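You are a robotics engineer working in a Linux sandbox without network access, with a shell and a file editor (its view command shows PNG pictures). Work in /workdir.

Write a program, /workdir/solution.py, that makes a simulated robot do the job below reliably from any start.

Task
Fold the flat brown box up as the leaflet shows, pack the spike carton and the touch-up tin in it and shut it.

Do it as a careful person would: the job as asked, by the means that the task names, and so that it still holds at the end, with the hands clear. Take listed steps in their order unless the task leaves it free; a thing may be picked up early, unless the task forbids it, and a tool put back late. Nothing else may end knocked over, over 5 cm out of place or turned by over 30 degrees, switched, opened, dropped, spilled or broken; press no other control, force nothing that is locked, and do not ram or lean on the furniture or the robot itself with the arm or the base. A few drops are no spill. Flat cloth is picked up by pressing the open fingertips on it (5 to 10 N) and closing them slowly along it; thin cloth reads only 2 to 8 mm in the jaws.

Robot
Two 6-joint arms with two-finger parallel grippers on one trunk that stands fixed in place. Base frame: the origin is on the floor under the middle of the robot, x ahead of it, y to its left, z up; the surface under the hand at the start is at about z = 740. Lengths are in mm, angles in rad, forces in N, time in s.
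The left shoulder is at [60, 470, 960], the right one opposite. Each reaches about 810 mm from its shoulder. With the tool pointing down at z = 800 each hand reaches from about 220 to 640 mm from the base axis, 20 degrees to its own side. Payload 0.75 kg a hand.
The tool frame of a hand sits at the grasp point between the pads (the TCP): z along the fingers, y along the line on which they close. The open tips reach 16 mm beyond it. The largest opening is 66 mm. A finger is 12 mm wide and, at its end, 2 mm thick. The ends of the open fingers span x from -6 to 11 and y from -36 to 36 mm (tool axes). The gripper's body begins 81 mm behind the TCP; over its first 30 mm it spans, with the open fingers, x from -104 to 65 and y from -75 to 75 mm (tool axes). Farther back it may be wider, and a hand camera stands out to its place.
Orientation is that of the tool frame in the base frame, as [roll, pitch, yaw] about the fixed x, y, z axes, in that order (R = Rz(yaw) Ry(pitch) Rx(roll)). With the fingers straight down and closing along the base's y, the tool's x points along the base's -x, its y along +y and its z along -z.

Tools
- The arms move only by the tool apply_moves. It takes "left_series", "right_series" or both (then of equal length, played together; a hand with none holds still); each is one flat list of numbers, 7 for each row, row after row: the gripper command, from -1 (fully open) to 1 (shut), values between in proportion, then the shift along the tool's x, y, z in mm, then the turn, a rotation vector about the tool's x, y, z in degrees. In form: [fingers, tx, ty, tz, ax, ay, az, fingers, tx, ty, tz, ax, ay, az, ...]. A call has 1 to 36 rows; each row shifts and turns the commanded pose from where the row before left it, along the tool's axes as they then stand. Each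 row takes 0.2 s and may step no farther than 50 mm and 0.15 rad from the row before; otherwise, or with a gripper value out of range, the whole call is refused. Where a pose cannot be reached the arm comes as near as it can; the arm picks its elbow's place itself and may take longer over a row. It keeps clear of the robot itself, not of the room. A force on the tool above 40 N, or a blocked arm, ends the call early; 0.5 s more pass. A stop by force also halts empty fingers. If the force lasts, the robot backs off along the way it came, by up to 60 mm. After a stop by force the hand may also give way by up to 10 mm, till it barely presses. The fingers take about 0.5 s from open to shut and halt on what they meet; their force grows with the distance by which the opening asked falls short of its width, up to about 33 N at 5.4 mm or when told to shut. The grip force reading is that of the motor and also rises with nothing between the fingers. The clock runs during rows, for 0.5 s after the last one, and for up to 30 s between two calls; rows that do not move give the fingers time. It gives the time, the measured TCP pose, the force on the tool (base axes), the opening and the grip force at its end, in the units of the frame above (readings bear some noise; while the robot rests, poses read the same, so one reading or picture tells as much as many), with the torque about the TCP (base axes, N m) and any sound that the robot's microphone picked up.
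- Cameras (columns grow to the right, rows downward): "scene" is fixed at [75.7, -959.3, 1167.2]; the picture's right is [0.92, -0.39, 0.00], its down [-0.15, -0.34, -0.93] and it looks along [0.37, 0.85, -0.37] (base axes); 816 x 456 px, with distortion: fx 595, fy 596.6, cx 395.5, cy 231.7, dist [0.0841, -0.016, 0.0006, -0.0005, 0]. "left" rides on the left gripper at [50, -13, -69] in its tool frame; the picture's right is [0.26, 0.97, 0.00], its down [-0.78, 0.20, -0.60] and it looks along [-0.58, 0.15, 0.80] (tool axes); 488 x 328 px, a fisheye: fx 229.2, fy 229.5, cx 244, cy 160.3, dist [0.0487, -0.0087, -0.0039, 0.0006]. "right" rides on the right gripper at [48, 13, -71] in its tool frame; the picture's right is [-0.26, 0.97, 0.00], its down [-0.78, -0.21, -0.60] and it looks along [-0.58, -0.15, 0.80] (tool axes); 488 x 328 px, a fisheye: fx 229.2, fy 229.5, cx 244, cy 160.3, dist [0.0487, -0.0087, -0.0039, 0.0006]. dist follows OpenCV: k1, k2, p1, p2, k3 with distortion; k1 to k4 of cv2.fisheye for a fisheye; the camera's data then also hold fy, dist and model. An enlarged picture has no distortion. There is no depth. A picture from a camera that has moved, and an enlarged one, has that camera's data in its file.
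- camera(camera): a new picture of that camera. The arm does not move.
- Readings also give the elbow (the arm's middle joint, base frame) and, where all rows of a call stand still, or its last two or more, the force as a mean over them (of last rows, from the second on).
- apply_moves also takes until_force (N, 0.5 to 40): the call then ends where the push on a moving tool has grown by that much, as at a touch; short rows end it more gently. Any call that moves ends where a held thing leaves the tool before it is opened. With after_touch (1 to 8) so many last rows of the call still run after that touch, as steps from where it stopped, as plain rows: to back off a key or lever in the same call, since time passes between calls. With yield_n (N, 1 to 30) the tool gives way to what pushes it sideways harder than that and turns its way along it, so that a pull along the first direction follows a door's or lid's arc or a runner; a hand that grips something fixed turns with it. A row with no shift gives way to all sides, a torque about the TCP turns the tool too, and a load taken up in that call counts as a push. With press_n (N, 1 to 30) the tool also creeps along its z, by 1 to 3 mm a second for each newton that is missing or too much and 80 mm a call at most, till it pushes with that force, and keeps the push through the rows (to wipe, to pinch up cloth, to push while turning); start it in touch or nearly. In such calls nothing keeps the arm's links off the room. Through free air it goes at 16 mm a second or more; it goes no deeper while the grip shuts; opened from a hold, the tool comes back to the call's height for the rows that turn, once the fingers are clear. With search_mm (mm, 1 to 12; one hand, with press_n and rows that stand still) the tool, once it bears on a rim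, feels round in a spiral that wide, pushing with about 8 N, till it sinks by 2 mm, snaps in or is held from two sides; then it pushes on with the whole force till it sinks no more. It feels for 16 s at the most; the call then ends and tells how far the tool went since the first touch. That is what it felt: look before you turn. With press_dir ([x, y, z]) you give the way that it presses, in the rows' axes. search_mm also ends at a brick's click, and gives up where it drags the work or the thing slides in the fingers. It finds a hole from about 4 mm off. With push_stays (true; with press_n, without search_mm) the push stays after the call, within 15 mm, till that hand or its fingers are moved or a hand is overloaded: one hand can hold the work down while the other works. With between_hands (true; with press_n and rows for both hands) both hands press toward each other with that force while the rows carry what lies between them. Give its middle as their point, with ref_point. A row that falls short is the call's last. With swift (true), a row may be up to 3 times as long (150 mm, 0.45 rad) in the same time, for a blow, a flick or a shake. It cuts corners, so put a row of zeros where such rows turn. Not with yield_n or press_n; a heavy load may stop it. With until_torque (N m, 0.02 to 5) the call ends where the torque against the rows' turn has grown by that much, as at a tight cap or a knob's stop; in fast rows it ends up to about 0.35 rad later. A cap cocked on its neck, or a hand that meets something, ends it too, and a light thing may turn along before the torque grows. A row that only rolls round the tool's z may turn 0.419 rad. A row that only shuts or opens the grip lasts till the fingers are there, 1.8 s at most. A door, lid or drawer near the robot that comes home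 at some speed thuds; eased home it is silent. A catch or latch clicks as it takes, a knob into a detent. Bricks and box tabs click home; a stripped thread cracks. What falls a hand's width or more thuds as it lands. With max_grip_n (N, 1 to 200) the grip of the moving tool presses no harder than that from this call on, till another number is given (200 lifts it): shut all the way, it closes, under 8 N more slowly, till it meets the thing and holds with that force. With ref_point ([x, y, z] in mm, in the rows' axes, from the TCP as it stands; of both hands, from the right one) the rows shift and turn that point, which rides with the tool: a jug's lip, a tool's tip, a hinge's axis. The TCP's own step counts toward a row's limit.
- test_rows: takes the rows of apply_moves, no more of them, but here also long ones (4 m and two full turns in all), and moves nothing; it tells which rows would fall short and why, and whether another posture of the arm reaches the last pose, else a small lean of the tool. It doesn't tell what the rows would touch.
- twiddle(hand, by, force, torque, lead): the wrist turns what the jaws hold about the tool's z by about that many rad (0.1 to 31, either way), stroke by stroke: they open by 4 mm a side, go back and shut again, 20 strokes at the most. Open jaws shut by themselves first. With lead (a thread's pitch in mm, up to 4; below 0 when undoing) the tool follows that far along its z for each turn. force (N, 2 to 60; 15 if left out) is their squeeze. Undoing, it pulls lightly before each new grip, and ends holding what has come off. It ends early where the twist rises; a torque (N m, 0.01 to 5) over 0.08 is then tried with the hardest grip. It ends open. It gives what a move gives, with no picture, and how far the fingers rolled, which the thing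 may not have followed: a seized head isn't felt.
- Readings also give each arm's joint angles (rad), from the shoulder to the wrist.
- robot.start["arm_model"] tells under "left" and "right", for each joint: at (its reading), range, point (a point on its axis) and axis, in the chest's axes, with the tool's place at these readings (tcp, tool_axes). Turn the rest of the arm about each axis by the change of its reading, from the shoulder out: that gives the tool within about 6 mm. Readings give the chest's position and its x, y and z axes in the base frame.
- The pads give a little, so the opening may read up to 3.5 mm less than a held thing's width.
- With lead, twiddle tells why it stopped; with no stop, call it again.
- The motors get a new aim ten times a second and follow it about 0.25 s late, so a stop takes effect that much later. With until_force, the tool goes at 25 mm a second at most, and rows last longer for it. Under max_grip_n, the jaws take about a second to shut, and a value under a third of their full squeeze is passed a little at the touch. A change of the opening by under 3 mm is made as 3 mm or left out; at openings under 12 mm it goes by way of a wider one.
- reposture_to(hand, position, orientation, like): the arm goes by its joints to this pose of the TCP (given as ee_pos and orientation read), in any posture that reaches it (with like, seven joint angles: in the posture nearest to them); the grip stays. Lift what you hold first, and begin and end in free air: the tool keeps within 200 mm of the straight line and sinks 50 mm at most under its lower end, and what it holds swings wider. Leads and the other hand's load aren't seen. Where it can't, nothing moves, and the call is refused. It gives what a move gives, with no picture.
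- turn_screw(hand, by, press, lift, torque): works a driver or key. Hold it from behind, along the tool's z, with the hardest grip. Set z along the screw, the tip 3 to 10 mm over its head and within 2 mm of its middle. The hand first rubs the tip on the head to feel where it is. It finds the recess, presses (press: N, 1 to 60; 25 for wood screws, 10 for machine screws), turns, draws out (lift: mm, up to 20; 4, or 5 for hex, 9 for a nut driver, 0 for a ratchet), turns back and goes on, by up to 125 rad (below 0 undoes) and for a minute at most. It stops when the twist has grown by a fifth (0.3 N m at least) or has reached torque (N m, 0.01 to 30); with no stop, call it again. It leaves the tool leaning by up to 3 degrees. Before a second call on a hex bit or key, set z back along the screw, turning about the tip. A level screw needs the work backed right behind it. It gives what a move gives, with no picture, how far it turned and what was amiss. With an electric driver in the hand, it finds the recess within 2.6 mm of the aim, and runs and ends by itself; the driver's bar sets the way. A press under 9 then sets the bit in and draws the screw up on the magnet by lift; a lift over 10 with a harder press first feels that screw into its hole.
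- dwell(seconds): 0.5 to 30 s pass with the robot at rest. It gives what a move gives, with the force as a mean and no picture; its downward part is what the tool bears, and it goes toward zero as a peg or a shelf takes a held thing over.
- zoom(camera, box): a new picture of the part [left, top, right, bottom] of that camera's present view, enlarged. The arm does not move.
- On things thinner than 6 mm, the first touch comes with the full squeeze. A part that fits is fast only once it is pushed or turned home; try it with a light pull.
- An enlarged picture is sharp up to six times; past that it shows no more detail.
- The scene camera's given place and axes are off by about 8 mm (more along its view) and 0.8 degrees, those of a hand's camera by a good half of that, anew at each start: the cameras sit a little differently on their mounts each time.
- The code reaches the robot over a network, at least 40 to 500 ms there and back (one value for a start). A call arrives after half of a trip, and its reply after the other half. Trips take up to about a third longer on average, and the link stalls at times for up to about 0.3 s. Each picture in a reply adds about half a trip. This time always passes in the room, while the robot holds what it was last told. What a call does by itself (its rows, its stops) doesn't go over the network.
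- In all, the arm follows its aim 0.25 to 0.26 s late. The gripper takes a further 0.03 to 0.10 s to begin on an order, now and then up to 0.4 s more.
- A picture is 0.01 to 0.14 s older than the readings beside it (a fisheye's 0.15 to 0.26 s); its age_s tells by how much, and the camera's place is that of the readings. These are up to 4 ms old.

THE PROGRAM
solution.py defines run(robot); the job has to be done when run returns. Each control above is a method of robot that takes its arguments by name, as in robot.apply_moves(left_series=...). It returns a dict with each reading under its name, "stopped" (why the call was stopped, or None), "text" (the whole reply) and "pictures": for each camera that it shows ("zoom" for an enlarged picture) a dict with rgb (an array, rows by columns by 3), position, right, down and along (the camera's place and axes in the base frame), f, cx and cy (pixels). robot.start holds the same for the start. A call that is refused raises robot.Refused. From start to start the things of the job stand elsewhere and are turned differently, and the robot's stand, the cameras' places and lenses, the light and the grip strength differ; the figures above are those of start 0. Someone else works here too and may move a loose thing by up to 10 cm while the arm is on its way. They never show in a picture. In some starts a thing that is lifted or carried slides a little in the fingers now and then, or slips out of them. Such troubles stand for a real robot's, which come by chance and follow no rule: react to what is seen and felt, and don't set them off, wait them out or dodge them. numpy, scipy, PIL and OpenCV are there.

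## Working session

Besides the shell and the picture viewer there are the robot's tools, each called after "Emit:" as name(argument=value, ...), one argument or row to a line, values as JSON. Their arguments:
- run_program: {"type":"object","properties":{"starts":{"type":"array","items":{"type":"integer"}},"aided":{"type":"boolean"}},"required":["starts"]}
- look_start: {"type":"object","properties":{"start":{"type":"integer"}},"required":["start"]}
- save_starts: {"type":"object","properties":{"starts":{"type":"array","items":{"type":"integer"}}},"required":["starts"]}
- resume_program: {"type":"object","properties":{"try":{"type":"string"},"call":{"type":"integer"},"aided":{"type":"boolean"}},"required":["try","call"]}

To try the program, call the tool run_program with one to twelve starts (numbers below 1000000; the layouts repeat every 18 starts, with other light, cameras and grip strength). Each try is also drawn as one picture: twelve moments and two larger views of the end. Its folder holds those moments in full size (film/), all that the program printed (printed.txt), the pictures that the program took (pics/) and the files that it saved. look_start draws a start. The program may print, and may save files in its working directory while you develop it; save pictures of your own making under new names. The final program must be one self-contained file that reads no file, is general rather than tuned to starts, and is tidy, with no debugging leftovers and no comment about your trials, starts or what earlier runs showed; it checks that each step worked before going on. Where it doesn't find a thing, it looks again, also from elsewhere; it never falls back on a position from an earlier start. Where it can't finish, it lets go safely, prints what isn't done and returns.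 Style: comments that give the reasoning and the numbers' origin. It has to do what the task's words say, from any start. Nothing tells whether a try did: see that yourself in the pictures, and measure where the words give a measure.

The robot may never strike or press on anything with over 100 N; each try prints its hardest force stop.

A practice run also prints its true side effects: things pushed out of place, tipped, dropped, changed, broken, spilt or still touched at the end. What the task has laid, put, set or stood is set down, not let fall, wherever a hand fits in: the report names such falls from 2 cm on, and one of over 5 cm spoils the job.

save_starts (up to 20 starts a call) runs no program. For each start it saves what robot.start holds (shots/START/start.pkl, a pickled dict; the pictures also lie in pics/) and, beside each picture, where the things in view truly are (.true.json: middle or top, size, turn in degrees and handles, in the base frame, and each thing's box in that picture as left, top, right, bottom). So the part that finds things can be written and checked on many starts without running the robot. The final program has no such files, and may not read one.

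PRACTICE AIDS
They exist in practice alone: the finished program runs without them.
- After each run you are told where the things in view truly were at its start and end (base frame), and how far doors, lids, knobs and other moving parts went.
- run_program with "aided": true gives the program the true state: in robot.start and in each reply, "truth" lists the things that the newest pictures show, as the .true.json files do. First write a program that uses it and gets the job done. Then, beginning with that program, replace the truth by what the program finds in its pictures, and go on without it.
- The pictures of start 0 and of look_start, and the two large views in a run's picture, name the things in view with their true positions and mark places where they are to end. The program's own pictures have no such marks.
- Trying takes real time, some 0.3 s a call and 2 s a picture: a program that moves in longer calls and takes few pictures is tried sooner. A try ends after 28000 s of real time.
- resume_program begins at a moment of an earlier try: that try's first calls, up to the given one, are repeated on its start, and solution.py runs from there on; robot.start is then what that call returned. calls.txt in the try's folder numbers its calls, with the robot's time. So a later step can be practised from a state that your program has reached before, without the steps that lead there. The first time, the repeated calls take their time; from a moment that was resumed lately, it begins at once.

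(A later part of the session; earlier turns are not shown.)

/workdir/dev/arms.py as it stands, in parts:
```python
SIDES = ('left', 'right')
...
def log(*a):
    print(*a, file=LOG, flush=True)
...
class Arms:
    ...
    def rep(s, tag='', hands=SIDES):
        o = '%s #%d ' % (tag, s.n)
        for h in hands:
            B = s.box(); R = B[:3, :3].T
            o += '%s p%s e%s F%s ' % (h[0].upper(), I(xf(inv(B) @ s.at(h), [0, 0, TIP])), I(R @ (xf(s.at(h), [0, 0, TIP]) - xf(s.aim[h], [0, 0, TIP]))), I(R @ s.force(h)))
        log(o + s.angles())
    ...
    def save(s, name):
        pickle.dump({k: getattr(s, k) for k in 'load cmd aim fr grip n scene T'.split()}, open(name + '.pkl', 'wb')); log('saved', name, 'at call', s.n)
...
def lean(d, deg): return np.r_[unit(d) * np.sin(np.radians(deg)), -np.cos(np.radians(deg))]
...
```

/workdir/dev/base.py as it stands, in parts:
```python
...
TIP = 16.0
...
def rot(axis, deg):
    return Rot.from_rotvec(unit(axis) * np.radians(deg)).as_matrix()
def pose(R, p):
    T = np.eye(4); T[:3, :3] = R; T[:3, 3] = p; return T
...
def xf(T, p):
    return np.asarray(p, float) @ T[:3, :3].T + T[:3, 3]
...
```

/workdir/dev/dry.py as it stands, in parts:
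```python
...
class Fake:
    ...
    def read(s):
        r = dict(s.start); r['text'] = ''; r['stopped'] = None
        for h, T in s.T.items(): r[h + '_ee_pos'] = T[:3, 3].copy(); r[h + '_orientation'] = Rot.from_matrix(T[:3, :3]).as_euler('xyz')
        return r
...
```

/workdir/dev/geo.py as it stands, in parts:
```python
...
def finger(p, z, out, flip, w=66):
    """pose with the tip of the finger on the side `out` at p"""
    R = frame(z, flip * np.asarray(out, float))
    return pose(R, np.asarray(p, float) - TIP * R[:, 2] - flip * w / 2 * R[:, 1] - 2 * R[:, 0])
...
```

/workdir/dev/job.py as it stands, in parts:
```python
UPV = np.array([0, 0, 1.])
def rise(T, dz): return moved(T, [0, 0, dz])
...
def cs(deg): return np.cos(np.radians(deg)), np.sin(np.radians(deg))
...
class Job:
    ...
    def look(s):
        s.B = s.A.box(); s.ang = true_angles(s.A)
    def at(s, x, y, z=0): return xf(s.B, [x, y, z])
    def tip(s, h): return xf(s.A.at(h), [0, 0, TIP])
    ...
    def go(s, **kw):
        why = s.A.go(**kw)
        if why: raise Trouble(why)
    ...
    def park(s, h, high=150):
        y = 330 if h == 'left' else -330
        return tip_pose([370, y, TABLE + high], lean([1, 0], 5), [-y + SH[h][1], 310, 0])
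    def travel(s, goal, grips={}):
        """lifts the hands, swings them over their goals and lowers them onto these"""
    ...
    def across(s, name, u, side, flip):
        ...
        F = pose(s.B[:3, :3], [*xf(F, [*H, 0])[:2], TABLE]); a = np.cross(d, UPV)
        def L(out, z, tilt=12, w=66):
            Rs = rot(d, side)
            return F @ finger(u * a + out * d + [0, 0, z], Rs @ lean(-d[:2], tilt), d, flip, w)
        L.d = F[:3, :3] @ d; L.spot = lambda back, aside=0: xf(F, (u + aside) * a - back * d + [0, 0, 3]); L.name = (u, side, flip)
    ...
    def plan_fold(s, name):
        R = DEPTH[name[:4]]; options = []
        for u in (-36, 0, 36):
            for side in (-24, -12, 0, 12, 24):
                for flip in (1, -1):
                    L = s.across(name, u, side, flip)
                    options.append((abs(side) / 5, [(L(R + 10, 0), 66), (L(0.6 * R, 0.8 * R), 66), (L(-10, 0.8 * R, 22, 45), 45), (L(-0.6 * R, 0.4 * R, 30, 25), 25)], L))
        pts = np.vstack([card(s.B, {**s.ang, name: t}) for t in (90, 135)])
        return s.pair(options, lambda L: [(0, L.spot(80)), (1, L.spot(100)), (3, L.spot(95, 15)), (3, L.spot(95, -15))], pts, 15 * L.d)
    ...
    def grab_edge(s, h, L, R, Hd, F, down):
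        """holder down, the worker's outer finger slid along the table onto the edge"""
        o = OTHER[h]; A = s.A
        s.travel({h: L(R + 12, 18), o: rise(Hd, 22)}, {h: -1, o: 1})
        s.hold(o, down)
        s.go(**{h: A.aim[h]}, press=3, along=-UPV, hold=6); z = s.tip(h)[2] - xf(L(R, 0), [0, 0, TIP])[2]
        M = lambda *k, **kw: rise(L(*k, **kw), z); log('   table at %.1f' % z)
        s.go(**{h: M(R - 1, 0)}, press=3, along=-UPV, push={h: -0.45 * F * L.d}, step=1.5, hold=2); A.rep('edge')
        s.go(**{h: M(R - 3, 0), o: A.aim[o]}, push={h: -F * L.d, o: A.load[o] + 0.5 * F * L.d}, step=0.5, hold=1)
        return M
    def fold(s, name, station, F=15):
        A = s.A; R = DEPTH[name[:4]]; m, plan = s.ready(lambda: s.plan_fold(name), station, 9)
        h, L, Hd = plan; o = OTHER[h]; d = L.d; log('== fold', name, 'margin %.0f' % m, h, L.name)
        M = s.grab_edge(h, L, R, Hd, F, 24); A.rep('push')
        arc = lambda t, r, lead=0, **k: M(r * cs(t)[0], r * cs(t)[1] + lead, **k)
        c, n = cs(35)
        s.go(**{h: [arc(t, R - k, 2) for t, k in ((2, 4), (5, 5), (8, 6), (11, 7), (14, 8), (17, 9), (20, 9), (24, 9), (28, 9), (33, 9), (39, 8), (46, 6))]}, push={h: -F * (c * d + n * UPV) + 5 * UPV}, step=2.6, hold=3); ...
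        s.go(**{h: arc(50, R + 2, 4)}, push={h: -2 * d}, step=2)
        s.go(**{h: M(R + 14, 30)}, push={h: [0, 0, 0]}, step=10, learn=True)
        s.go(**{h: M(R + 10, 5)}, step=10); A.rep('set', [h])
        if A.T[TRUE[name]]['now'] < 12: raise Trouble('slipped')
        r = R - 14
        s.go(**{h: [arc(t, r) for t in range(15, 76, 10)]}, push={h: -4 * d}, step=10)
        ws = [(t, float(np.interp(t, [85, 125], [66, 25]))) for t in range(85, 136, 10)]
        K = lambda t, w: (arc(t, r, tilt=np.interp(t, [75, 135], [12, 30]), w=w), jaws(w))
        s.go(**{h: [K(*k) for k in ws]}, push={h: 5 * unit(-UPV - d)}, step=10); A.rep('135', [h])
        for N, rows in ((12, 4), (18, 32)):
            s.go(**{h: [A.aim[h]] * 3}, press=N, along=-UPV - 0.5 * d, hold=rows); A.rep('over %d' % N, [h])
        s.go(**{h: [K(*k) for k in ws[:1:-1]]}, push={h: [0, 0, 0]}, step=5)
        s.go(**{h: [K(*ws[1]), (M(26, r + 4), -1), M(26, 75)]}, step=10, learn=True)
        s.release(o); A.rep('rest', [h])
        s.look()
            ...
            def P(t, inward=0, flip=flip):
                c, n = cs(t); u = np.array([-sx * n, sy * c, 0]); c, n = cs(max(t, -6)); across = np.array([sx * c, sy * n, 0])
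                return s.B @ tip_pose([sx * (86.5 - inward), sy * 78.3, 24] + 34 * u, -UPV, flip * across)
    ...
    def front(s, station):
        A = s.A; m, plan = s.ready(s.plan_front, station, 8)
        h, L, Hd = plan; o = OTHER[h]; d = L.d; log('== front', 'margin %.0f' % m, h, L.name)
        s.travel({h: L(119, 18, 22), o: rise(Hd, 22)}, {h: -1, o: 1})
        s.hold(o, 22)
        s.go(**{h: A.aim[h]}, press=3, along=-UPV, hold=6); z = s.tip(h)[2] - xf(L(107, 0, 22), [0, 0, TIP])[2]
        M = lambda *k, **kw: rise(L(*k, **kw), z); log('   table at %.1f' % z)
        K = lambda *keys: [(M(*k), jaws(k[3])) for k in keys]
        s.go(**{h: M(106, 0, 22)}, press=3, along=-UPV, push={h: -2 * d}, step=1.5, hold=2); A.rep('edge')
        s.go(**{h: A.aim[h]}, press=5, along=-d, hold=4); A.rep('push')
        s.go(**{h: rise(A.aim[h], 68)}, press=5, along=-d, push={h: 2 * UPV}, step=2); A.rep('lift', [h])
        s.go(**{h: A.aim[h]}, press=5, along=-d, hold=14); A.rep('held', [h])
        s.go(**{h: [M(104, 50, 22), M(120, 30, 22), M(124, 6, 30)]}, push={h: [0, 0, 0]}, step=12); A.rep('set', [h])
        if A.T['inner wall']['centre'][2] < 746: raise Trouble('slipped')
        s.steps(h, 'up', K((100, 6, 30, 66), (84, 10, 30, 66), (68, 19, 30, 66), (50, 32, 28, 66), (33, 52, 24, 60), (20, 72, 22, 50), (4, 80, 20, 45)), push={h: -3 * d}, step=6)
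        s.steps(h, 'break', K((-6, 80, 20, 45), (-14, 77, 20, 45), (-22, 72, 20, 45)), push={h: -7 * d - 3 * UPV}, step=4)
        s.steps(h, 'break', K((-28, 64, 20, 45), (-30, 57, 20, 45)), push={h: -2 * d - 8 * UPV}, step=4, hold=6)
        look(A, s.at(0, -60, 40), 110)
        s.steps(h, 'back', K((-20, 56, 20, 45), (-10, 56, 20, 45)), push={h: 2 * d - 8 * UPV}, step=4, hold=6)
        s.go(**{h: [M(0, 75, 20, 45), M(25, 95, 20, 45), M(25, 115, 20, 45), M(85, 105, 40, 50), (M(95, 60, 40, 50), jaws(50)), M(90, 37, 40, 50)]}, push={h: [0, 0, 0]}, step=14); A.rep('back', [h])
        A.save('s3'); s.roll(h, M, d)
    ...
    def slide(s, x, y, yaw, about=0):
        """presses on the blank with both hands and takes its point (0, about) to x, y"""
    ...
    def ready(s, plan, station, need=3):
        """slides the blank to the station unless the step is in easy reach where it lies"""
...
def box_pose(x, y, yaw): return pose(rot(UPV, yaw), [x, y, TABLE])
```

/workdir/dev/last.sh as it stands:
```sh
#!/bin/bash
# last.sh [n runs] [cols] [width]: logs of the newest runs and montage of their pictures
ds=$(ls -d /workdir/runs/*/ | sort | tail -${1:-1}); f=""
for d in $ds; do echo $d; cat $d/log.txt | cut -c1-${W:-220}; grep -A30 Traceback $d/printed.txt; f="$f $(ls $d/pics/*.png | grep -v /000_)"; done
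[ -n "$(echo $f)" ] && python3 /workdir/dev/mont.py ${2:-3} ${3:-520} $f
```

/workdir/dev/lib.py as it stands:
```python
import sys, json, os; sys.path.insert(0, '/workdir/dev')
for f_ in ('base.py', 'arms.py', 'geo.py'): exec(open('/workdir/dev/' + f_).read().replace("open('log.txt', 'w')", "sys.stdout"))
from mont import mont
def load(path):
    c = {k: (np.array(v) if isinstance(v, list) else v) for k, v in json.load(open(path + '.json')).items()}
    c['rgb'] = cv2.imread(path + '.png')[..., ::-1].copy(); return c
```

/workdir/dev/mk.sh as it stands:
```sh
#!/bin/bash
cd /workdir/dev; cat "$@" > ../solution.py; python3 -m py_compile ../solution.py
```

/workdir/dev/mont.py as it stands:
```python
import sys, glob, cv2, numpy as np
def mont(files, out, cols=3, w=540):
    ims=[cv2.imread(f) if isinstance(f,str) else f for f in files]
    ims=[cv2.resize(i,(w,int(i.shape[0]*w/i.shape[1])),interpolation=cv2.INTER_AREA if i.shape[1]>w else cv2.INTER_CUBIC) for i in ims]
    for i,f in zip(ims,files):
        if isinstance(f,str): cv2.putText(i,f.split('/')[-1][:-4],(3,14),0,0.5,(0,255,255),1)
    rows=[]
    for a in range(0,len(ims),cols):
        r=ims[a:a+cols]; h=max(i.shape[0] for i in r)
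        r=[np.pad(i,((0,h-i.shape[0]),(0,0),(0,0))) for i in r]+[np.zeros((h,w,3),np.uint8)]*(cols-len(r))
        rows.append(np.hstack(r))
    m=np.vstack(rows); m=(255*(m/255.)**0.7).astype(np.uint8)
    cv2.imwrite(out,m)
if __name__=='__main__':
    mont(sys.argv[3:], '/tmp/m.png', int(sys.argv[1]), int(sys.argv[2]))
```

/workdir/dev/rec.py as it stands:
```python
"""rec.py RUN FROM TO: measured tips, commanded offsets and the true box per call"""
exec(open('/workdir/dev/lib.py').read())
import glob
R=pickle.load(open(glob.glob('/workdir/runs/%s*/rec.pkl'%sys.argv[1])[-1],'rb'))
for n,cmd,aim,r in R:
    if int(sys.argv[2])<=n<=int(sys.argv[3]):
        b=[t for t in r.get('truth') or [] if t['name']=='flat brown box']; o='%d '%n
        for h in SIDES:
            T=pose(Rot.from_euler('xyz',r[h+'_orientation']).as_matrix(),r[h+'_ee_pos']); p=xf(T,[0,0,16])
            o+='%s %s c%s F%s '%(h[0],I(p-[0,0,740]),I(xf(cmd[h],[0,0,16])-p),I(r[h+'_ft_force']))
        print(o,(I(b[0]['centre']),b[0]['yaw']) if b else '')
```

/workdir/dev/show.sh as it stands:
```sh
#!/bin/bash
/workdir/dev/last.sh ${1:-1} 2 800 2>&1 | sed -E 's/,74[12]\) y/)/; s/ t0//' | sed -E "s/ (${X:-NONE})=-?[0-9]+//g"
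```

View /workdir/runs/050_start3/film.png

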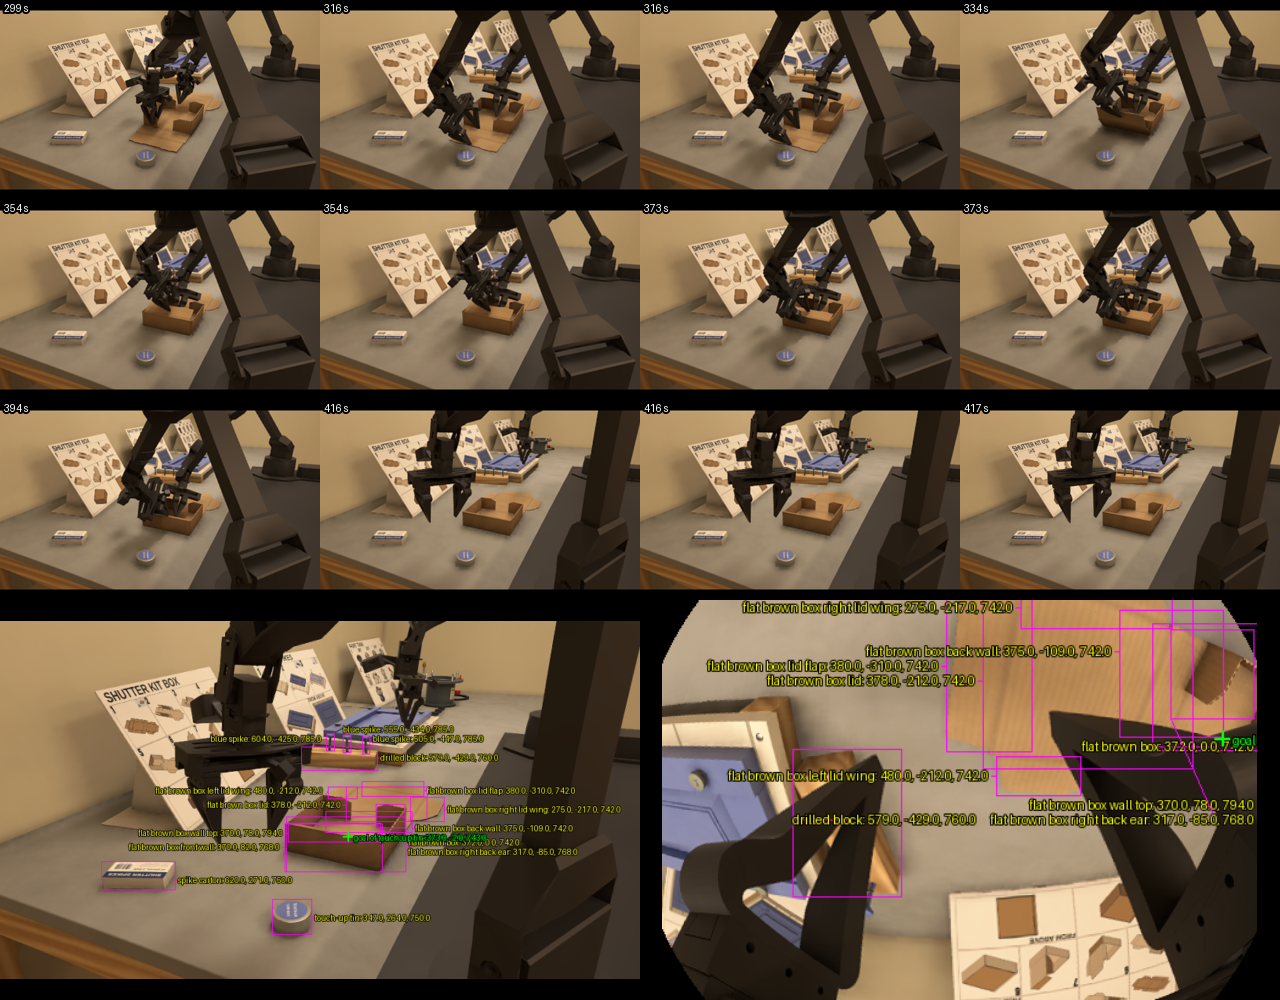

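```bash
cd /workdir; python3 dev/mont.py 3 640 runs/002_start1/pics/00[1-6]_zoom.png
```

```text
(no output)
```

View /tmp/m.png

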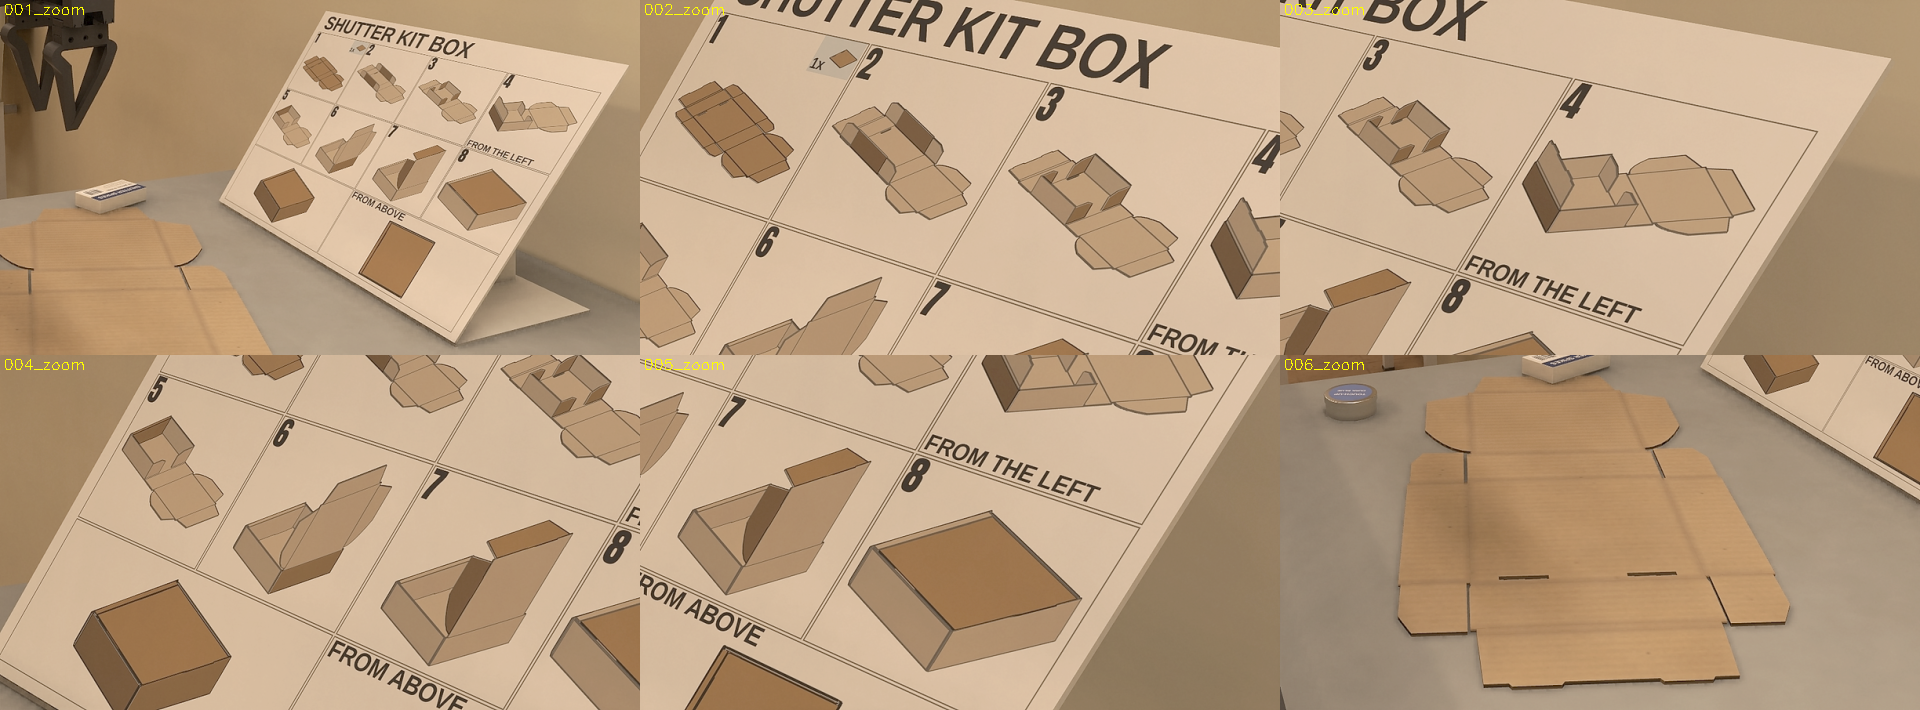

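```bash
cd /workdir/dev; cat > off.py <<'E'
exec(open('/workdir/dev/lib.py').read()); exec(open('/workdir/dev/job.py').read())
class Off(Job):
    def __init__(s, B, ang): s.B = B; s.ang = ang
TRAY = dict(sideL=90, sideR=90, fearL=90, fearR=90, bearL=80, bearR=80, front=90, top=90, inner=90)
E
cat > /tmp/map4.py <<'E'
exec(open('/workdir/dev/off.py').read())
from multiprocessing import Pool
def f(a):
    x,y,yaw=a
    B=box_pose(x,y,yaw+180)@pose(np.eye(3),[0,-211,0]); out=[]
    for n,ang in (('wingR',{}),('wingL',{'wingR':100}),('flap',{'wingR':100,'wingL':100})):
        m,p=Off(B,{**TRAY,**ang}).plan_fold(n); out.append('%4.0f%s'%(m,p[0][0] if p else '-'))
    return '%s %s'%(a,' '.join(out))
with Pool(2) as P:
    for r in P.imap(f,[(x,y,yaw) for yaw in (0,12) for x in (370,395,420) for y in (-160,-125,-90,-40)]): print(r)
E
time python3 /tmp/map4.py
```

```text
(370, -160, 0)   -6r   15r   17r
(370, -125, 0)   -6r   16r   23r
(370, -90, 0)   -6r   16r   21r
(370, -40, 0)   -6r    6r   19r
(395, -160, 0)    3r    1r   18r
(395, -125, 0)    4r   15r   18r
(395, -90, 0)    8r   15r   18r
(395, -40, 0)   10r    4r   19r
(420, -160, 0)  -11r   13r   13r
(420, -125, 0)    5r   13r   16r
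(420, -90, 0)    9r   13r   17r
(420, -40, 0)    9r  -13r   19r
(370, -160, 12)   -7r   12r   17r
(370, -125, 12)   -3r   19r   18r
(370, -90, 12)    3r   16r   19r
(370, -40, 12)    3r   -4r   20r
(395, -160, 12)    4r   15r   16r
(395, -125, 12)    8r   13r   18r
(395, -90, 12)    9r    6r   20r
(395, -40, 12)   13r  -15-   17r
(420, -160, 12)   -5r   -2r   13r
(420, -125, 12)    6r   -9r   16r
(420, -90, 12)    6r  -15-   16r
(420, -40, 12)   13r  -15-   13r
real	0m33.431s
user	1m3.121s
sys	0m0.194s
```

```bash
cd /workdir/dev; python3 - <<'E'
s=open('job.py').read()
s=s.replace("def fold(s, name, station, F=15):","def fold(s, name, station, F=15, over=((12, 4), (18, 32))):")
s=s.replace("for N, rows in ((12, 4), (18, 32)):","for N, rows in over:")
s=s.replace("s.ready(lambda: s.plan_fold(name), station, 9)","s.ready(lambda: s.plan_fold(name), station, 7)")
open('job.py','w').write(s)
E
cat > e21.py <<'E'
def run(robot):
    try: work(robot)
    except (Trouble, RuntimeError) as e: log('TROUBLE', e)
def work(robot):
    J = Job(robot, '/workdir/dev/s5.pkl'); A = J.A; s = J
    st = (405, -88, 0, 211)
    s.slide(*st)
    s.fold('wingR', st, 16, ((6, 4), (9, 4), (12, 20)))
    s.fold('wingL', st, 16, ((6, 4), (9, 4), (12, 20)))
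    s.fold('flap', st, 17, ((6, 4), (9, 4), (12, 4), (16, 24)))
    s.travel({h: s.park(h) for h in SIDES}, {h: -1 for h in SIDES}); A.rep('end', [])
    look(A, s.at(0, 150, 20), 130)
    A.save('s6')
E
./mk.sh base.py arms.py geo.py job.py e21.py
```

```text
(no output)
```

Emit:
resume_program(
  try="050_start3",
  call=170,
  aided=true,
)

```text
start 3: the program ran to its end; ended at 473 s after 22 calls; force stops 0; side effects: kit box lid is still touched; picture: runs/051_start3/film.png
truly, at the start (base frame, mm): flat brown box middle [442.0, 9.0, 742.0], turned -164.0 degrees; spike carton middle [620.0, 271.0, 750.0], turned 24.0 degrees; flat brown box inside top [442.0, 8.0, 743.0], turned -164.0 degrees; touch-up tin middle [347.0, 264.0, 750.0], turned 120.0 degrees; flat brown box right side middle [333.0, -23.0, 742.0], turned to -0.0 degrees (shut 90.0, open 0.0); flat brown box right front ear middle [303.0, 81.0, 742.0], turned to -0.0 degrees (shut 90.0, open 0.0); flat brown box right back ear middle [364.0, -126.0, 742.0], turned to -0.0 degrees (shut 90.0, open 0.0); flat brown box inner wall middle [395.0, 170.0, 742.0], turned to 0.0 degrees (shut 90.0, open 0.0); flat brown box wall top middle [403.0, 142.0, 742.0], turned to -0.0 degrees (shut 90.0, open 0.0); flat brown box front wall middle [411.0, 113.0, 742.0], turned to 0.0 degrees (shut 90.0, open 0.0); flat brown box back wall middle [473.0, -94.0, 742.0], turned to -0.1 degrees (shut 90.0, open 0.0); flat brown box right lid wing middle [404.0, -225.0, 741.0], turned to -0.0 degrees (shut 90.0, open 0.0); flat brown box left front ear middle [520.0, 144.0, 742.0], turned to -0.0 degrees (shut 90.0, open 0.0); flat brown box left side middle [551.0, 41.0, 742.0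], turned to -0.0 degrees (shut 90.0, open 0.0); flat brown box lid middle [502.0, -193.0, 741.0], turned to 0.1 degrees (shut 90.0, open 0.0); flat brown box left back ear middle [581.0, -62.0, 742.0], turned to -0.0 degrees (shut 90.0, open 0.0)
truly, at the end (base frame, mm): flat brown box middle [407.0, 115.0, 742.0], turned -179.0 degrees; spike carton middle [620.0, 271.0, 750.0], turned 24.0 degrees; flat brown box inside top [407.0, 113.0, 743.0], turned -179.0 degrees; touch-up tin middle [347.0, 264.0, 750.0], turned 120.0 degrees; flat brown box right lid wing middle [307.0, -101.0, 743.0], turned to 3.0 degrees (shut 90.0, open 0.0); flat brown box lid middle [409.0, -97.0, 741.0], turned to 0.1 degrees (shut 90.0, open 0.0); flat brown box back wall middle [408.0, 6.0, 741.0], turned to -0.1 degrees (shut 90.0, open 0.0); flat brown box left back ear middle [465.0, 32.0, 768.0], turned to 80.6 degrees (shut 90.0, open 0.0); flat brown box right back ear middle [351.0, 31.0, 768.0], turned to 79.9 degrees (shut 90.0, open 0.0); flat brown box left lid wing middle [512.0, -99.0, 742.0], turned to 0.4 degrees (shut 90.0, open 0.0); flat brown box lid flap middle [410.0, -195.0, 742.0], turned to 0.5 degrees (shut 90.0, open 0.0); flat brown box left side middle [494.0, 115.0, 768.0], turned to 90.3 degrees (shut 90.0, open 0.0); flat brown box right side middle [321.0, 114.0, 768.0], turned to 90.3 degrees (shut 90.0, open 0.0); flat brown box inner wall middle [407.0, 189.0, 768.0], turned to 84.4 degrees (shut 90.0, open 0.0); flat brown box wall top middle [407.0, 193.0, 794.0], turned to 94.8 degrees (shut 90.0, open 0.0); flat brown box front wall middle [407.0, 197.0, 768.0], turned to 89.5 degrees (shut 90.0, open 0.0)
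truly, parts that move: flat brown box right side turns from 90 (shut) to 0 (open) degrees: -0 at the start, -0 to 90.3 on the way, 90.3 at the end; flat brown box right front ear turns from 90 (shut) to 0 (open) degrees: -0 at the start, -0 to 89.6 on the way, 89.6 at the end; flat brown box right back ear turns from 90 (shut) to 0 (open) degrees: -0 at the start, -0 to 80.1 on the way, 79.9 at the end; flat brown box inner wall turns from 90 (shut) to 0 (open) degrees: 0 at the start, 0 to 99.8 on the way, 84.4 at the end; flat brown box wall top turns from 90 (shut) to 0 (open) degrees: -0 at the start, -0 to 94.9 on the way, 94.8 at the end; flat brown box front wall turns from 90 (shut) to 0 (open) degrees: 0 at the start, 0 to 90 on the way, 89.5 at the end; flat brown box back wall turns from 90 (shut) to 0 (open) degrees: -0.1 at the start, -0.1 to 0.2 on the way, -0.1 at the end; flat brown box right lid wing turns from 90 (shut) to 0 (open) degrees: -0 at the start, -0 to 6.1 on the way, 3 at the end
```

```bash
cd /workdir; X='LBE|RBE|FW|IW|WT|LFE|RFE|LS|RS' dev/show.sh
```

```text
/workdir/runs/051_start3/
== slide (405,123) margin 34 {'left': 20, 'right': 230}
slid #180 box(407,113)180 
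== fold wingR margin 8 right (36, -12, 1)
   table at 9.3
edge #187 L p(-13,174,9) e(0,-4,0) F(2,-1,29) R p(96,197,8) e(1,5,0) F(9,1,5) box(407,115)180 
push #188 L p(-15,174,9) e(-2,-4,0) F(-8,-3,27) R p(92,202,14) e(-1,9,-2) F(19,0,-5) box(407,115)-180 RLW=6 
lifted #189 R p(42,218,52) e(-40,27,5) F(0,0,-5) box(407,115)-179 RLW=3 
set #192 R p(111,191,19) e(1,0,-2) F(0,1,2) box(407,115)-179 RLW=3 
TROUBLE slipped
```

```bash
cd /workdir; python3 dev/rec.py 051 183 190; cat runs/051_start3/calls.txt | tail -12; ls runs/051_start3/film; grep -A4 -E "== fold" runs/040_start3/log.txt | cut -c1-200;  python3 dev/rec.py 040 14 19
```

```text
183 l (419,-63,21) c(1,3,-5) F(-4,4,2) r (301,-78,30) c(-5,-3,-13) F(0,2,4)  ('(407,113,742)', 180.0)
184 l (421,-62,10) c(-2,5,-1) F(-6,7,8) r (301,-79,29) c(-3,-3,-7) F(0,1,2)  ('(408,112,742)', 180.0)
185 l (420,-59,9) c(-13,25,-56) F(-2,1,28) r (301,-79,28) c(-2,-3,-6) F(1,0,2)  ('(407,115,742)', 180.0)
186 l (420,-59,9) c(-13,25,-57) F(-3,2,30) r (298,-83,16) c(-4,0,-2) F(-1,-1,2)  ('(407,115,742)', 180.0)
187 l (420,-59,9) c(-14,25,-56) F(-2,1,29) r (311,-82,8) c(18,-11,1) F(-9,-1,5)  ('(407,115,742)', 180.0)
188 l (422,-59,9) c(-58,3,-60) F(8,3,27) r (315,-87,14) c(48,-14,15) F(-19,0,-5)  ('(407,115,742)', -180.0)
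189 l (422,-59,10) c(-57,3,-60) F(6,5,30) r (369,-104,52) c(3,4,5) F(0,0,-5)  ('(407,115,742)', -179.0)
190 l (422,-59,10) c(-57,3,-60) F(6,5,30) r (334,-82,63) c(-1,3,2) F(2,2,-4)  ('(407,115,742)', -179.0)
181 441.5 s apply_moves
182 445.9 s apply_moves
183 447.5 s apply_moves
184 449.6 s apply_moves
185 452.8 s apply_moves
186 454.9 s apply_moves
187 457.8 s apply_moves
188 462.6 s apply_moves
189 467.9 s apply_moves
190 469.8 s apply_moves
191 471.3 s apply_moves
192 472.6 s apply_moves
00_384s.png
01_384s.png
02_405s.png
03_405s.png
04_405s.png
05_427s.png
06_427s.png
07_450s.png
08_450s.png
09_450s.png
10_473s.png
11_473s.png
== fold sideR margin 17 right (-36, 0, 1)
   table at 0.7
edge #7 L p(-14,34,10) e(-1,-3,-1) F(2,-3,31) R p(105,49,6) e(-1,14,0) F(12,6,8) box(442,10,741) y-164 t0 
push #8 L p(-14,34,10) e(-1,-2,-1) F(-9,-2,32) R p(105,48,6) e(0,13,-1) F(27,9,2) box(443,10,741) y-164 t0 
lifted #9 R p(75,49,56) e(-14,14,12) F(7,-1,4) box(444,11,741) y-164 t0 RS=66 
--
== fold sideL margin 17 right (36, 24, -1)
   table at 0.1
edge #38 L p(8,18,9) e(0,-6,0) F(7,-10,31) R p(-108,43,7) e(-1,3,0) F(-14,-2,6) box(375,-98,741) y-173 t0 RBE=-41 RFE=-41 RS=92 WT=1 
push #39 L p(8,18,9) e(0,-6,-1) F(12,-6,32) R p(-105,41,8) e(0,1,1) F(-25,-1,-3) box(375,-98,741) y-173 t0 LS=1 RBE=-41 RFE=-41 RS=92 WT=1 
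lifted #40 R p(-87,41,48) e(1,1,5) F(-16,1,2) box(375,-98,741) y-173 t0 LS=49 RBE=-41 RFE=-41 RS=92 WT=1 
14 l (466,-19,10) c(-58,-6,-57) F(4,6,28) r (407,-36,37) c(3,-11,-14) F(-2,1,8)  ('(444,11,741)', -164.0)
15 l (466,-19,10) c(-58,-6,-57) F(4,4,29) r (408,-37,32) c(7,-20,-17) F(-4,0,13)  ('(444,11,741)', -164.0)
16 l (466,-19,10) c(-58,-6,-57) F(7,5,28) r (414,-35,22) c(6,-29,-15) F(-8,0,19)  ('(444,11,741)', -164.0)
17 l (466,-19,10) c(-58,-6,-57) F(5,6,30) r (396,-41,44) c(4,2,6) F(-3,-4,-2)  ('(444,11,741)', -164.0)
18 l (466,-19,10) c(-58,-6,-57) F(4,5,30) r (374,-47,80) c(2,3,12) F(1,2,-4)  ('(443,11,741)', -164.0)
19 l (466,-19,10) c(-19,20,-55) F(-2,0,29) r (374,-47,80) c(2,3,9) F(1,2,-4)  ('(443,11,741)', -164.0)
```

```bash
cd /workdir/dev; python3 - <<'E'
s=open('job.py').read()
old=s[s.index("        s.go(**{h: A.aim[h]}, press=3, along=-UPV, hold=6); z = s.tip(h)[2] - xf(L(R, 0)"):s.index("        s.go(**{h: M(R - 3, 0), o: A.aim[o]}")]
new='''        level = lambda: s.tip(h)[2] - xf(L(R, 0), [0, 0, TIP])[2]
        s.go(**{h: A.aim[h]}, press=4, along=-UPV, hold=12); z = level(); log('   table at %.1f' % z)
        s.go(**{h: rise(L(R - 1, 0), z)}, press=3, along=-UPV, push={h: -0.45 * F * L.d}, step=1.5, hold=2); A.rep('edge')
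        z = level(); M = lambda *k, **kw: rise(L(*k, **kw), z); log('   table at %.1f' % z)
'''
s=s.replace(old,new)
s=s.replace("""        s.go(**{h: A.aim[h]}, press=3, along=-UPV, hold=6); z = s.tip(h)[2] - xf(L(107""","""        s.go(**{h: A.aim[h]}, press=4, along=-UPV, hold=12); z = s.tip(h)[2] - xf(L(107""")
s=s.replace("for u in (-36, 0, 36):","for u in (-20, 0, 20) if name[0] == 'w' else (-36, 0, 36):")
open('job.py','w').write(s)
E
./mk.sh base.py arms.py geo.py job.py e21.py
```

```text
(no output)
```

Emit:
resume_program(
  try="050_start3",
  call=170,
  aided=true,
)

```text
start 3: the program ran to its end; ended at 492 s after 32 calls; force stops 0; side effects: kit box lid is still touched; picture: runs/052_start3/film.png
truly, at the start (base frame, mm): flat brown box middle [442.0, 9.0, 742.0], turned -164.0 degrees; spike carton middle [620.0, 271.0, 750.0], turned 24.0 degrees; flat brown box inside top [442.0, 8.0, 743.0], turned -164.0 degrees; touch-up tin middle [347.0, 264.0, 750.0], turned 120.0 degrees; flat brown box right side middle [333.0, -23.0, 742.0], turned to -0.0 degrees (shut 90.0, open 0.0); flat brown box right front ear middle [303.0, 81.0, 742.0], turned to -0.0 degrees (shut 90.0, open 0.0); flat brown box right back ear middle [364.0, -126.0, 742.0], turned to -0.0 degrees (shut 90.0, open 0.0); flat brown box inner wall middle [395.0, 170.0, 742.0], turned to 0.0 degrees (shut 90.0, open 0.0); flat brown box wall top middle [403.0, 142.0, 742.0], turned to -0.0 degrees (shut 90.0, open 0.0); flat brown box front wall middle [411.0, 113.0, 742.0], turned to 0.0 degrees (shut 90.0, open 0.0); flat brown box back wall middle [473.0, -94.0, 742.0], turned to -0.1 degrees (shut 90.0, open 0.0); flat brown box right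 lid wing middle [404.0, -225.0, 741.0], turned to -0.0 degrees (shut 90.0, open 0.0); flat brown box left front ear middle [520.0, 144.0, 742.0], turned to -0.0 degrees (shut 90.0, open 0.0); flat brown box left side middle [551.0, 41.0, 742.0], turned to -0.0 degrees (shut 90.0, open 0.0); flat brown box lid middle [502.0, -193.0, 741.0], turned to 0.1 degrees (shut 90.0, open 0.0); flat brown box left back ear middle [581.0, -62.0, 742.0], turned to -0.0 degrees (shut 90.0, open 0.0)
truly, at the end (base frame, mm): flat brown box middle [404.0, 125.0, 742.0], turned -180.0 degrees; spike carton middle [620.0, 271.0, 750.0], turned 24.0 degrees; flat brown box inside top [404.0, 123.0, 743.0], turned -180.0 degrees; touch-up tin middle [347.0, 264.0, 750.0], turned 120.0 degrees; flat brown box right lid wing middle [303.0, -90.0, 742.0], turned to 0.3 degrees (shut 90.0, open 0.0); flat brown box lid middle [405.0, -86.0, 741.0], turned to 0.1 degrees (shut 90.0, open 0.0); flat brown box back wall middle [404.0, 17.0, 741.0], turned to -0.1 degrees (shut 90.0, open 0.0); flat brown box left lid wing middle [508.0, -89.0, 742.0], turned to 0.3 degrees (shut 90.0, open 0.0); flat brown box left back ear middle [462.0, 42.0, 768.0], turned to 80.6 degrees (shut 90.0, open 0.0); flat brown box right back ear middle [347.0, 41.0, 768.0], turned to 79.9 degrees (shut 90.0, open 0.0); flat brown box lid flap middle [406.0, -185.0, 742.0], turned to 0.3 degrees (shut 90.0, open 0.0); flat brown box left side middle [490.0, 126.0, 768.0], turned to 90.3 degrees (shut 90.0, open 0.0); flat brown box right side middle [317.0, 125.0, 768.0], turned to 90.3 degrees (shut 90.0, open 0.0); flat brown box inner wall middle [403.0, 200.0, 768.0], turned to 84.4 degrees (shut 90.0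, open 0.0); flat brown box wall top middle [403.0, 204.0, 794.0], turned to 94.8 degrees (shut 90.0, open 0.0); flat brown box front wall middle [403.0, 207.0, 768.0], turned to 89.5 degrees (shut 90.0, open 0.0)
truly, parts that move: flat brown box right side turns from 90 (shut) to 0 (open) degrees: -0 at the start, -0 to 90.3 on the way, 90.3 at the end; flat brown box right front ear turns from 90 (shut) to 0 (open) degrees: -0 at the start, -0 to 89.6 on the way, 89.6 at the end; flat brown box right back ear turns from 90 (shut) to 0 (open) degrees: -0 at the start, -0 to 80 on the way, 79.9 at the end; flat brown box inner wall turns from 90 (shut) to 0 (open) degrees: 0 at the start, 0 to 84.4 on the way, 84.4 at the end; flat brown box wall top turns from 90 (shut) to 0 (open) degrees: -0 at the start, -0 to 94.8 on the way, 94.8 at the end; flat brown box front wall turns from 90 (shut) to 0 (open) degrees: 0 at the start, 0 to 89.5 on the way, 89.5 at the end; flat brown box back wall turns from 90 (shut) to 0 (open) degrees: -0.1 at the start, -0.1 to 0.1 on the way, -0.1 at the end; flat brown box right lid wing turns from 90 (shut) to 0 (open) degrees: -0 at the start, -0 to 0.6 on the way, 0.3 at the end
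```

```bash
cd /workdir; X='LBE|RBE|FW|IW|WT|LFE|RFE|LS|RS' dev/show.sh
```

```text
/workdir/runs/052_start3/
== slide (405,123) margin 34 {'left': 20, 'right': 230}
slid #180 box(406,112)-180 
== slide (405,123) margin 35 {'left': 20, 'right': 230}
slid #190 box(405,123)180 
== fold wingR margin 7 right (20, -12, 1)
   table at 0.3
edge #197 L p(-11,188,9) e(3,-6,0) F(1,-1,28) R p(96,216,7) e(2,7,0) F(10,4,2) box(404,125)180 
   table at 0.1
push #198 L p(-13,188,9) e(1,-6,0) F(-11,1,26) R p(94,214,9) e(2,5,2) F(22,5,3) box(404,125)-180 
lifted #199 R p(41,232,46) e(-36,24,7) F(0,0,-4) box(404,125)-180 
set #202 R p(108,212,10) e(2,4,-3) F(2,5,2) box(404,125)-180 
TROUBLE slipped
```

```bash
cd /workdir/dev; python3 - <<'E'
s=open('job.py').read()
s=s.replace("""        def L(out, z, tilt=12, w=66):
            Rs = rot(d, side)
            return F @ finger(u * a + out * d + [0, 0, z], Rs @ lean(-d[:2], tilt), d, flip, w)""","""        def L(out, z, tilt=12, w=66, skew=0 if name == 'front' else 11):
            Rs = rot(d, side)
            return F @ finger(u * a + out * d + [0, 0, z], Rs @ lean(-d[:2], tilt), d + np.sign(side) * cs(skew)[1] * a, flip, w)""")
open('job.py','w').write(s)
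E
./mk.sh base.py arms.py geo.py job.py e21.py
```

```text
(no output)
```

Emit:
resume_program(
  try="050_start3",
  call=170,
  aided=true,
)

```text
start 3: the program ran to its end; ended at 557 s after 55 calls; force stops 0; side effects: kit box lid is still touched; picture: runs/053_start3/film.png
truly, at the start (base frame, mm): flat brown box middle [442.0, 9.0, 742.0], turned -164.0 degrees; spike carton middle [620.0, 271.0, 750.0], turned 24.0 degrees; flat brown box inside top [442.0, 8.0, 743.0], turned -164.0 degrees; touch-up tin middle [347.0, 264.0, 750.0], turned 120.0 degrees; flat brown box right side middle [333.0, -23.0, 742.0], turned to -0.0 degrees (shut 90.0, open 0.0); flat brown box right front ear middle [303.0, 81.0, 742.0], turned to -0.0 degrees (shut 90.0, open 0.0); flat brown box right back ear middle [364.0, -126.0, 742.0], turned to -0.0 degrees (shut 90.0, open 0.0); flat brown box inner wall middle [395.0, 170.0, 742.0], turned to 0.0 degrees (shut 90.0, open 0.0); flat brown box wall top middle [403.0, 142.0, 742.0], turned to -0.0 degrees (shut 90.0, open 0.0); flat brown box front wall middle [411.0, 113.0, 742.0], turned to 0.0 degrees (shut 90.0, open 0.0); flat brown box back wall middle [473.0, -94.0, 742.0], turned to -0.1 degrees (shut 90.0, open 0.0); flat brown box right lid wing middle [404.0, -225.0, 741.0], turned to -0.0 degrees (shut 90.0, open 0.0); flat brown box left front ear middle [520.0, 144.0, 742.0], turned to -0.0 degrees (shut 90.0, open 0.0); flat brown box left side middle [551.0, 41.0, 742.0], turned to -0.0 degrees (shut 90.0, open 0.0); flat brown box lid middle [502.0, -193.0, 741.0], turned to 0.1 degrees (shut 90.0, open 0.0); flat brown box left back ear middle [581.0, -62.0, 742.0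], turned to -0.0 degrees (shut 90.0, open 0.0)
truly, at the end (base frame, mm): flat brown box middle [403.0, 131.0, 741.0], turned 180.0 degrees; spike carton middle [620.0, 271.0, 750.0], turned 24.0 degrees; flat brown box inside top [403.0, 130.0, 743.0], turned 180.0 degrees; touch-up tin middle [347.0, 264.0, 750.0], turned 120.0 degrees; flat brown box lid middle [403.0, -80.0, 741.0], turned to 0.0 degrees (shut 90.0, open 0.0); flat brown box left lid wing middle [505.0, -83.0, 745.0], turned to 11.5 degrees (shut 90.0, open 0.0); flat brown box lid flap middle [403.0, -178.0, 741.0], turned to 0.3 degrees (shut 90.0, open 0.0); flat brown box right lid wing middle [325.0, -83.0, 761.0], turned to 102.1 degrees (shut 90.0, open 0.0); flat brown box back wall middle [403.0, 23.0, 741.0], turned to -0.0 degrees (shut 90.0, open 0.0); flat brown box right back ear middle [346.0, 48.0, 768.0], turned to 79.8 degrees (shut 90.0, open 0.0); flat brown box left back ear middle [461.0, 48.0, 768.0], turned to 80.5 degrees (shut 90.0, open 0.0); flat brown box right side middle [317.0, 132.0, 768.0], turned to 90.2 degrees (shut 90.0, open 0.0); flat brown box left side middle [490.0, 131.0, 768.0], turned to 90.2 degrees (shut 90.0, open 0.0); leaflet middle [787.0, -75.0, 873.0], turned -80.0 degrees; drilled block middle [579.0, -429.0, 760.0], turned -77.0 degrees; blue spike middle [555.0, -434.0, 785.0], turned -77.0 degrees
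truly, parts that move: flat brown box right side turns from 90 (shut) to 0 (open) degrees: -0 at the start, -0 to 90.3 on the way, 90.2 at the end; flat brown box right front ear turns from 90 (shut) to 0 (open) degrees: -0 at the start, -0 to 89.6 on the way, 89.6 at the end; flat brown box right back ear turns from 90 (shut) to 0 (open) degrees: -0 at the start, -0 to 80 on the way, 79.8 at the end; flat brown box inner wall turns from 90 (shut) to 0 (open) degrees: 0 at the start, 0 to 84.5 on the way, 84.5 at the end; flat brown box wall top turns from 90 (shut) to 0 (open) degrees: -0 at the start, -0 to 94.8 on the way, 94.7 at the end; flat brown box front wall turns from 90 (shut) to 0 (open) degrees: 0 at the start, 0 to 89.5 on the way, 89.5 at the end; flat brown box back wall turns from 90 (shut) to 0 (open) degrees: -0.1 at the start, -0.1 to 0.1 on the way, -0 at the end; flat brown box right lid wing turns from 90 (shut) to 0 (open) degrees: -0 at the start, -0 to 172 on the way, 102.1 at the end
```

```bash
cd /workdir; X='LBE|RBE|FW|IW|WT|LFE|RFE|LS|RS' dev/show.sh
```

```text
/workdir/runs/053_start3/
== slide (405,123) margin 34 {'left': 20, 'right': 230}
slid #180 box(407,113)180 
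== slide (405,123) margin 35 {'left': 20, 'right': 230}
slid #190 box(404,123)180 
== fold wingR margin 5 right (0, -12, 1)
   table at 0.1
edge #197 L p(-22,224,11) e(1,-5,-1) F(4,-7,30) R p(95,233,8) e(4,8,0) F(10,6,2) box(403,126)179 
   table at -0.1
push #198 L p(-21,225,11) e(-4,-6,0) F(-11,1,26) R p(96,233,10) e(1,9,2) F(21,4,3) box(405,127)-180 RLW=2 
lifted #199 R p(42,244,56) e(-38,20,17) F(2,2,-1) box(405,127)-180 RLW=41 
set #202 R p(110,227,10) e(2,3,-3) F(2,4,2) box(405,127)-180 RLW=41 
135 #204 R p(47,227,29) e(-2,0,0) F(2,-4,4) box(405,127)-180 RLW=146 
over 6 #205 R p(45,233,21) e(0,5,0) F(4,1,6) box(405,127)-180 RLW=161 
over 9 #206 R p(42,236,15) e(0,8,0) F(8,5,14) box(405,127)-180 RLW=172 
over 12 #207 R p(42,236,15) e(0,8,0) F(8,2,13) box(405,127)-180 RLW=172 
rest #212 R p(79,225,90) e(2,0,7) F(0,-1,-4) box(404,128)180 RLW=102 
== fold wingL margin 8 right (20, 24, 1)
   table at -1.2
edge #220 L p(0,244,5) e(5,-7,0) F(6,-11,31) R p(-99,253,7) e(0,3,0) F(-13,0,5) box(401,132)180 RLW=102 
   table at -1.2
push #221 L p(-1,244,5) e(4,-7,0) F(13,0,29) R p(-93,251,7) e(3,1,1) F(-22,0,-4) box(401,132)180 LLW=1 RLW=102 
lifted #222 R p(-44,225,30) e(35,-24,-8) F(-15,-9,-8) box(403,131)180 LLW=12 RLW=102 
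set #225 R p(-109,250,11) e(-2,0,-1) F(-2,-1,2) box(403,131)180 LLW=12 RLW=102 
TROUBLE slipped
```

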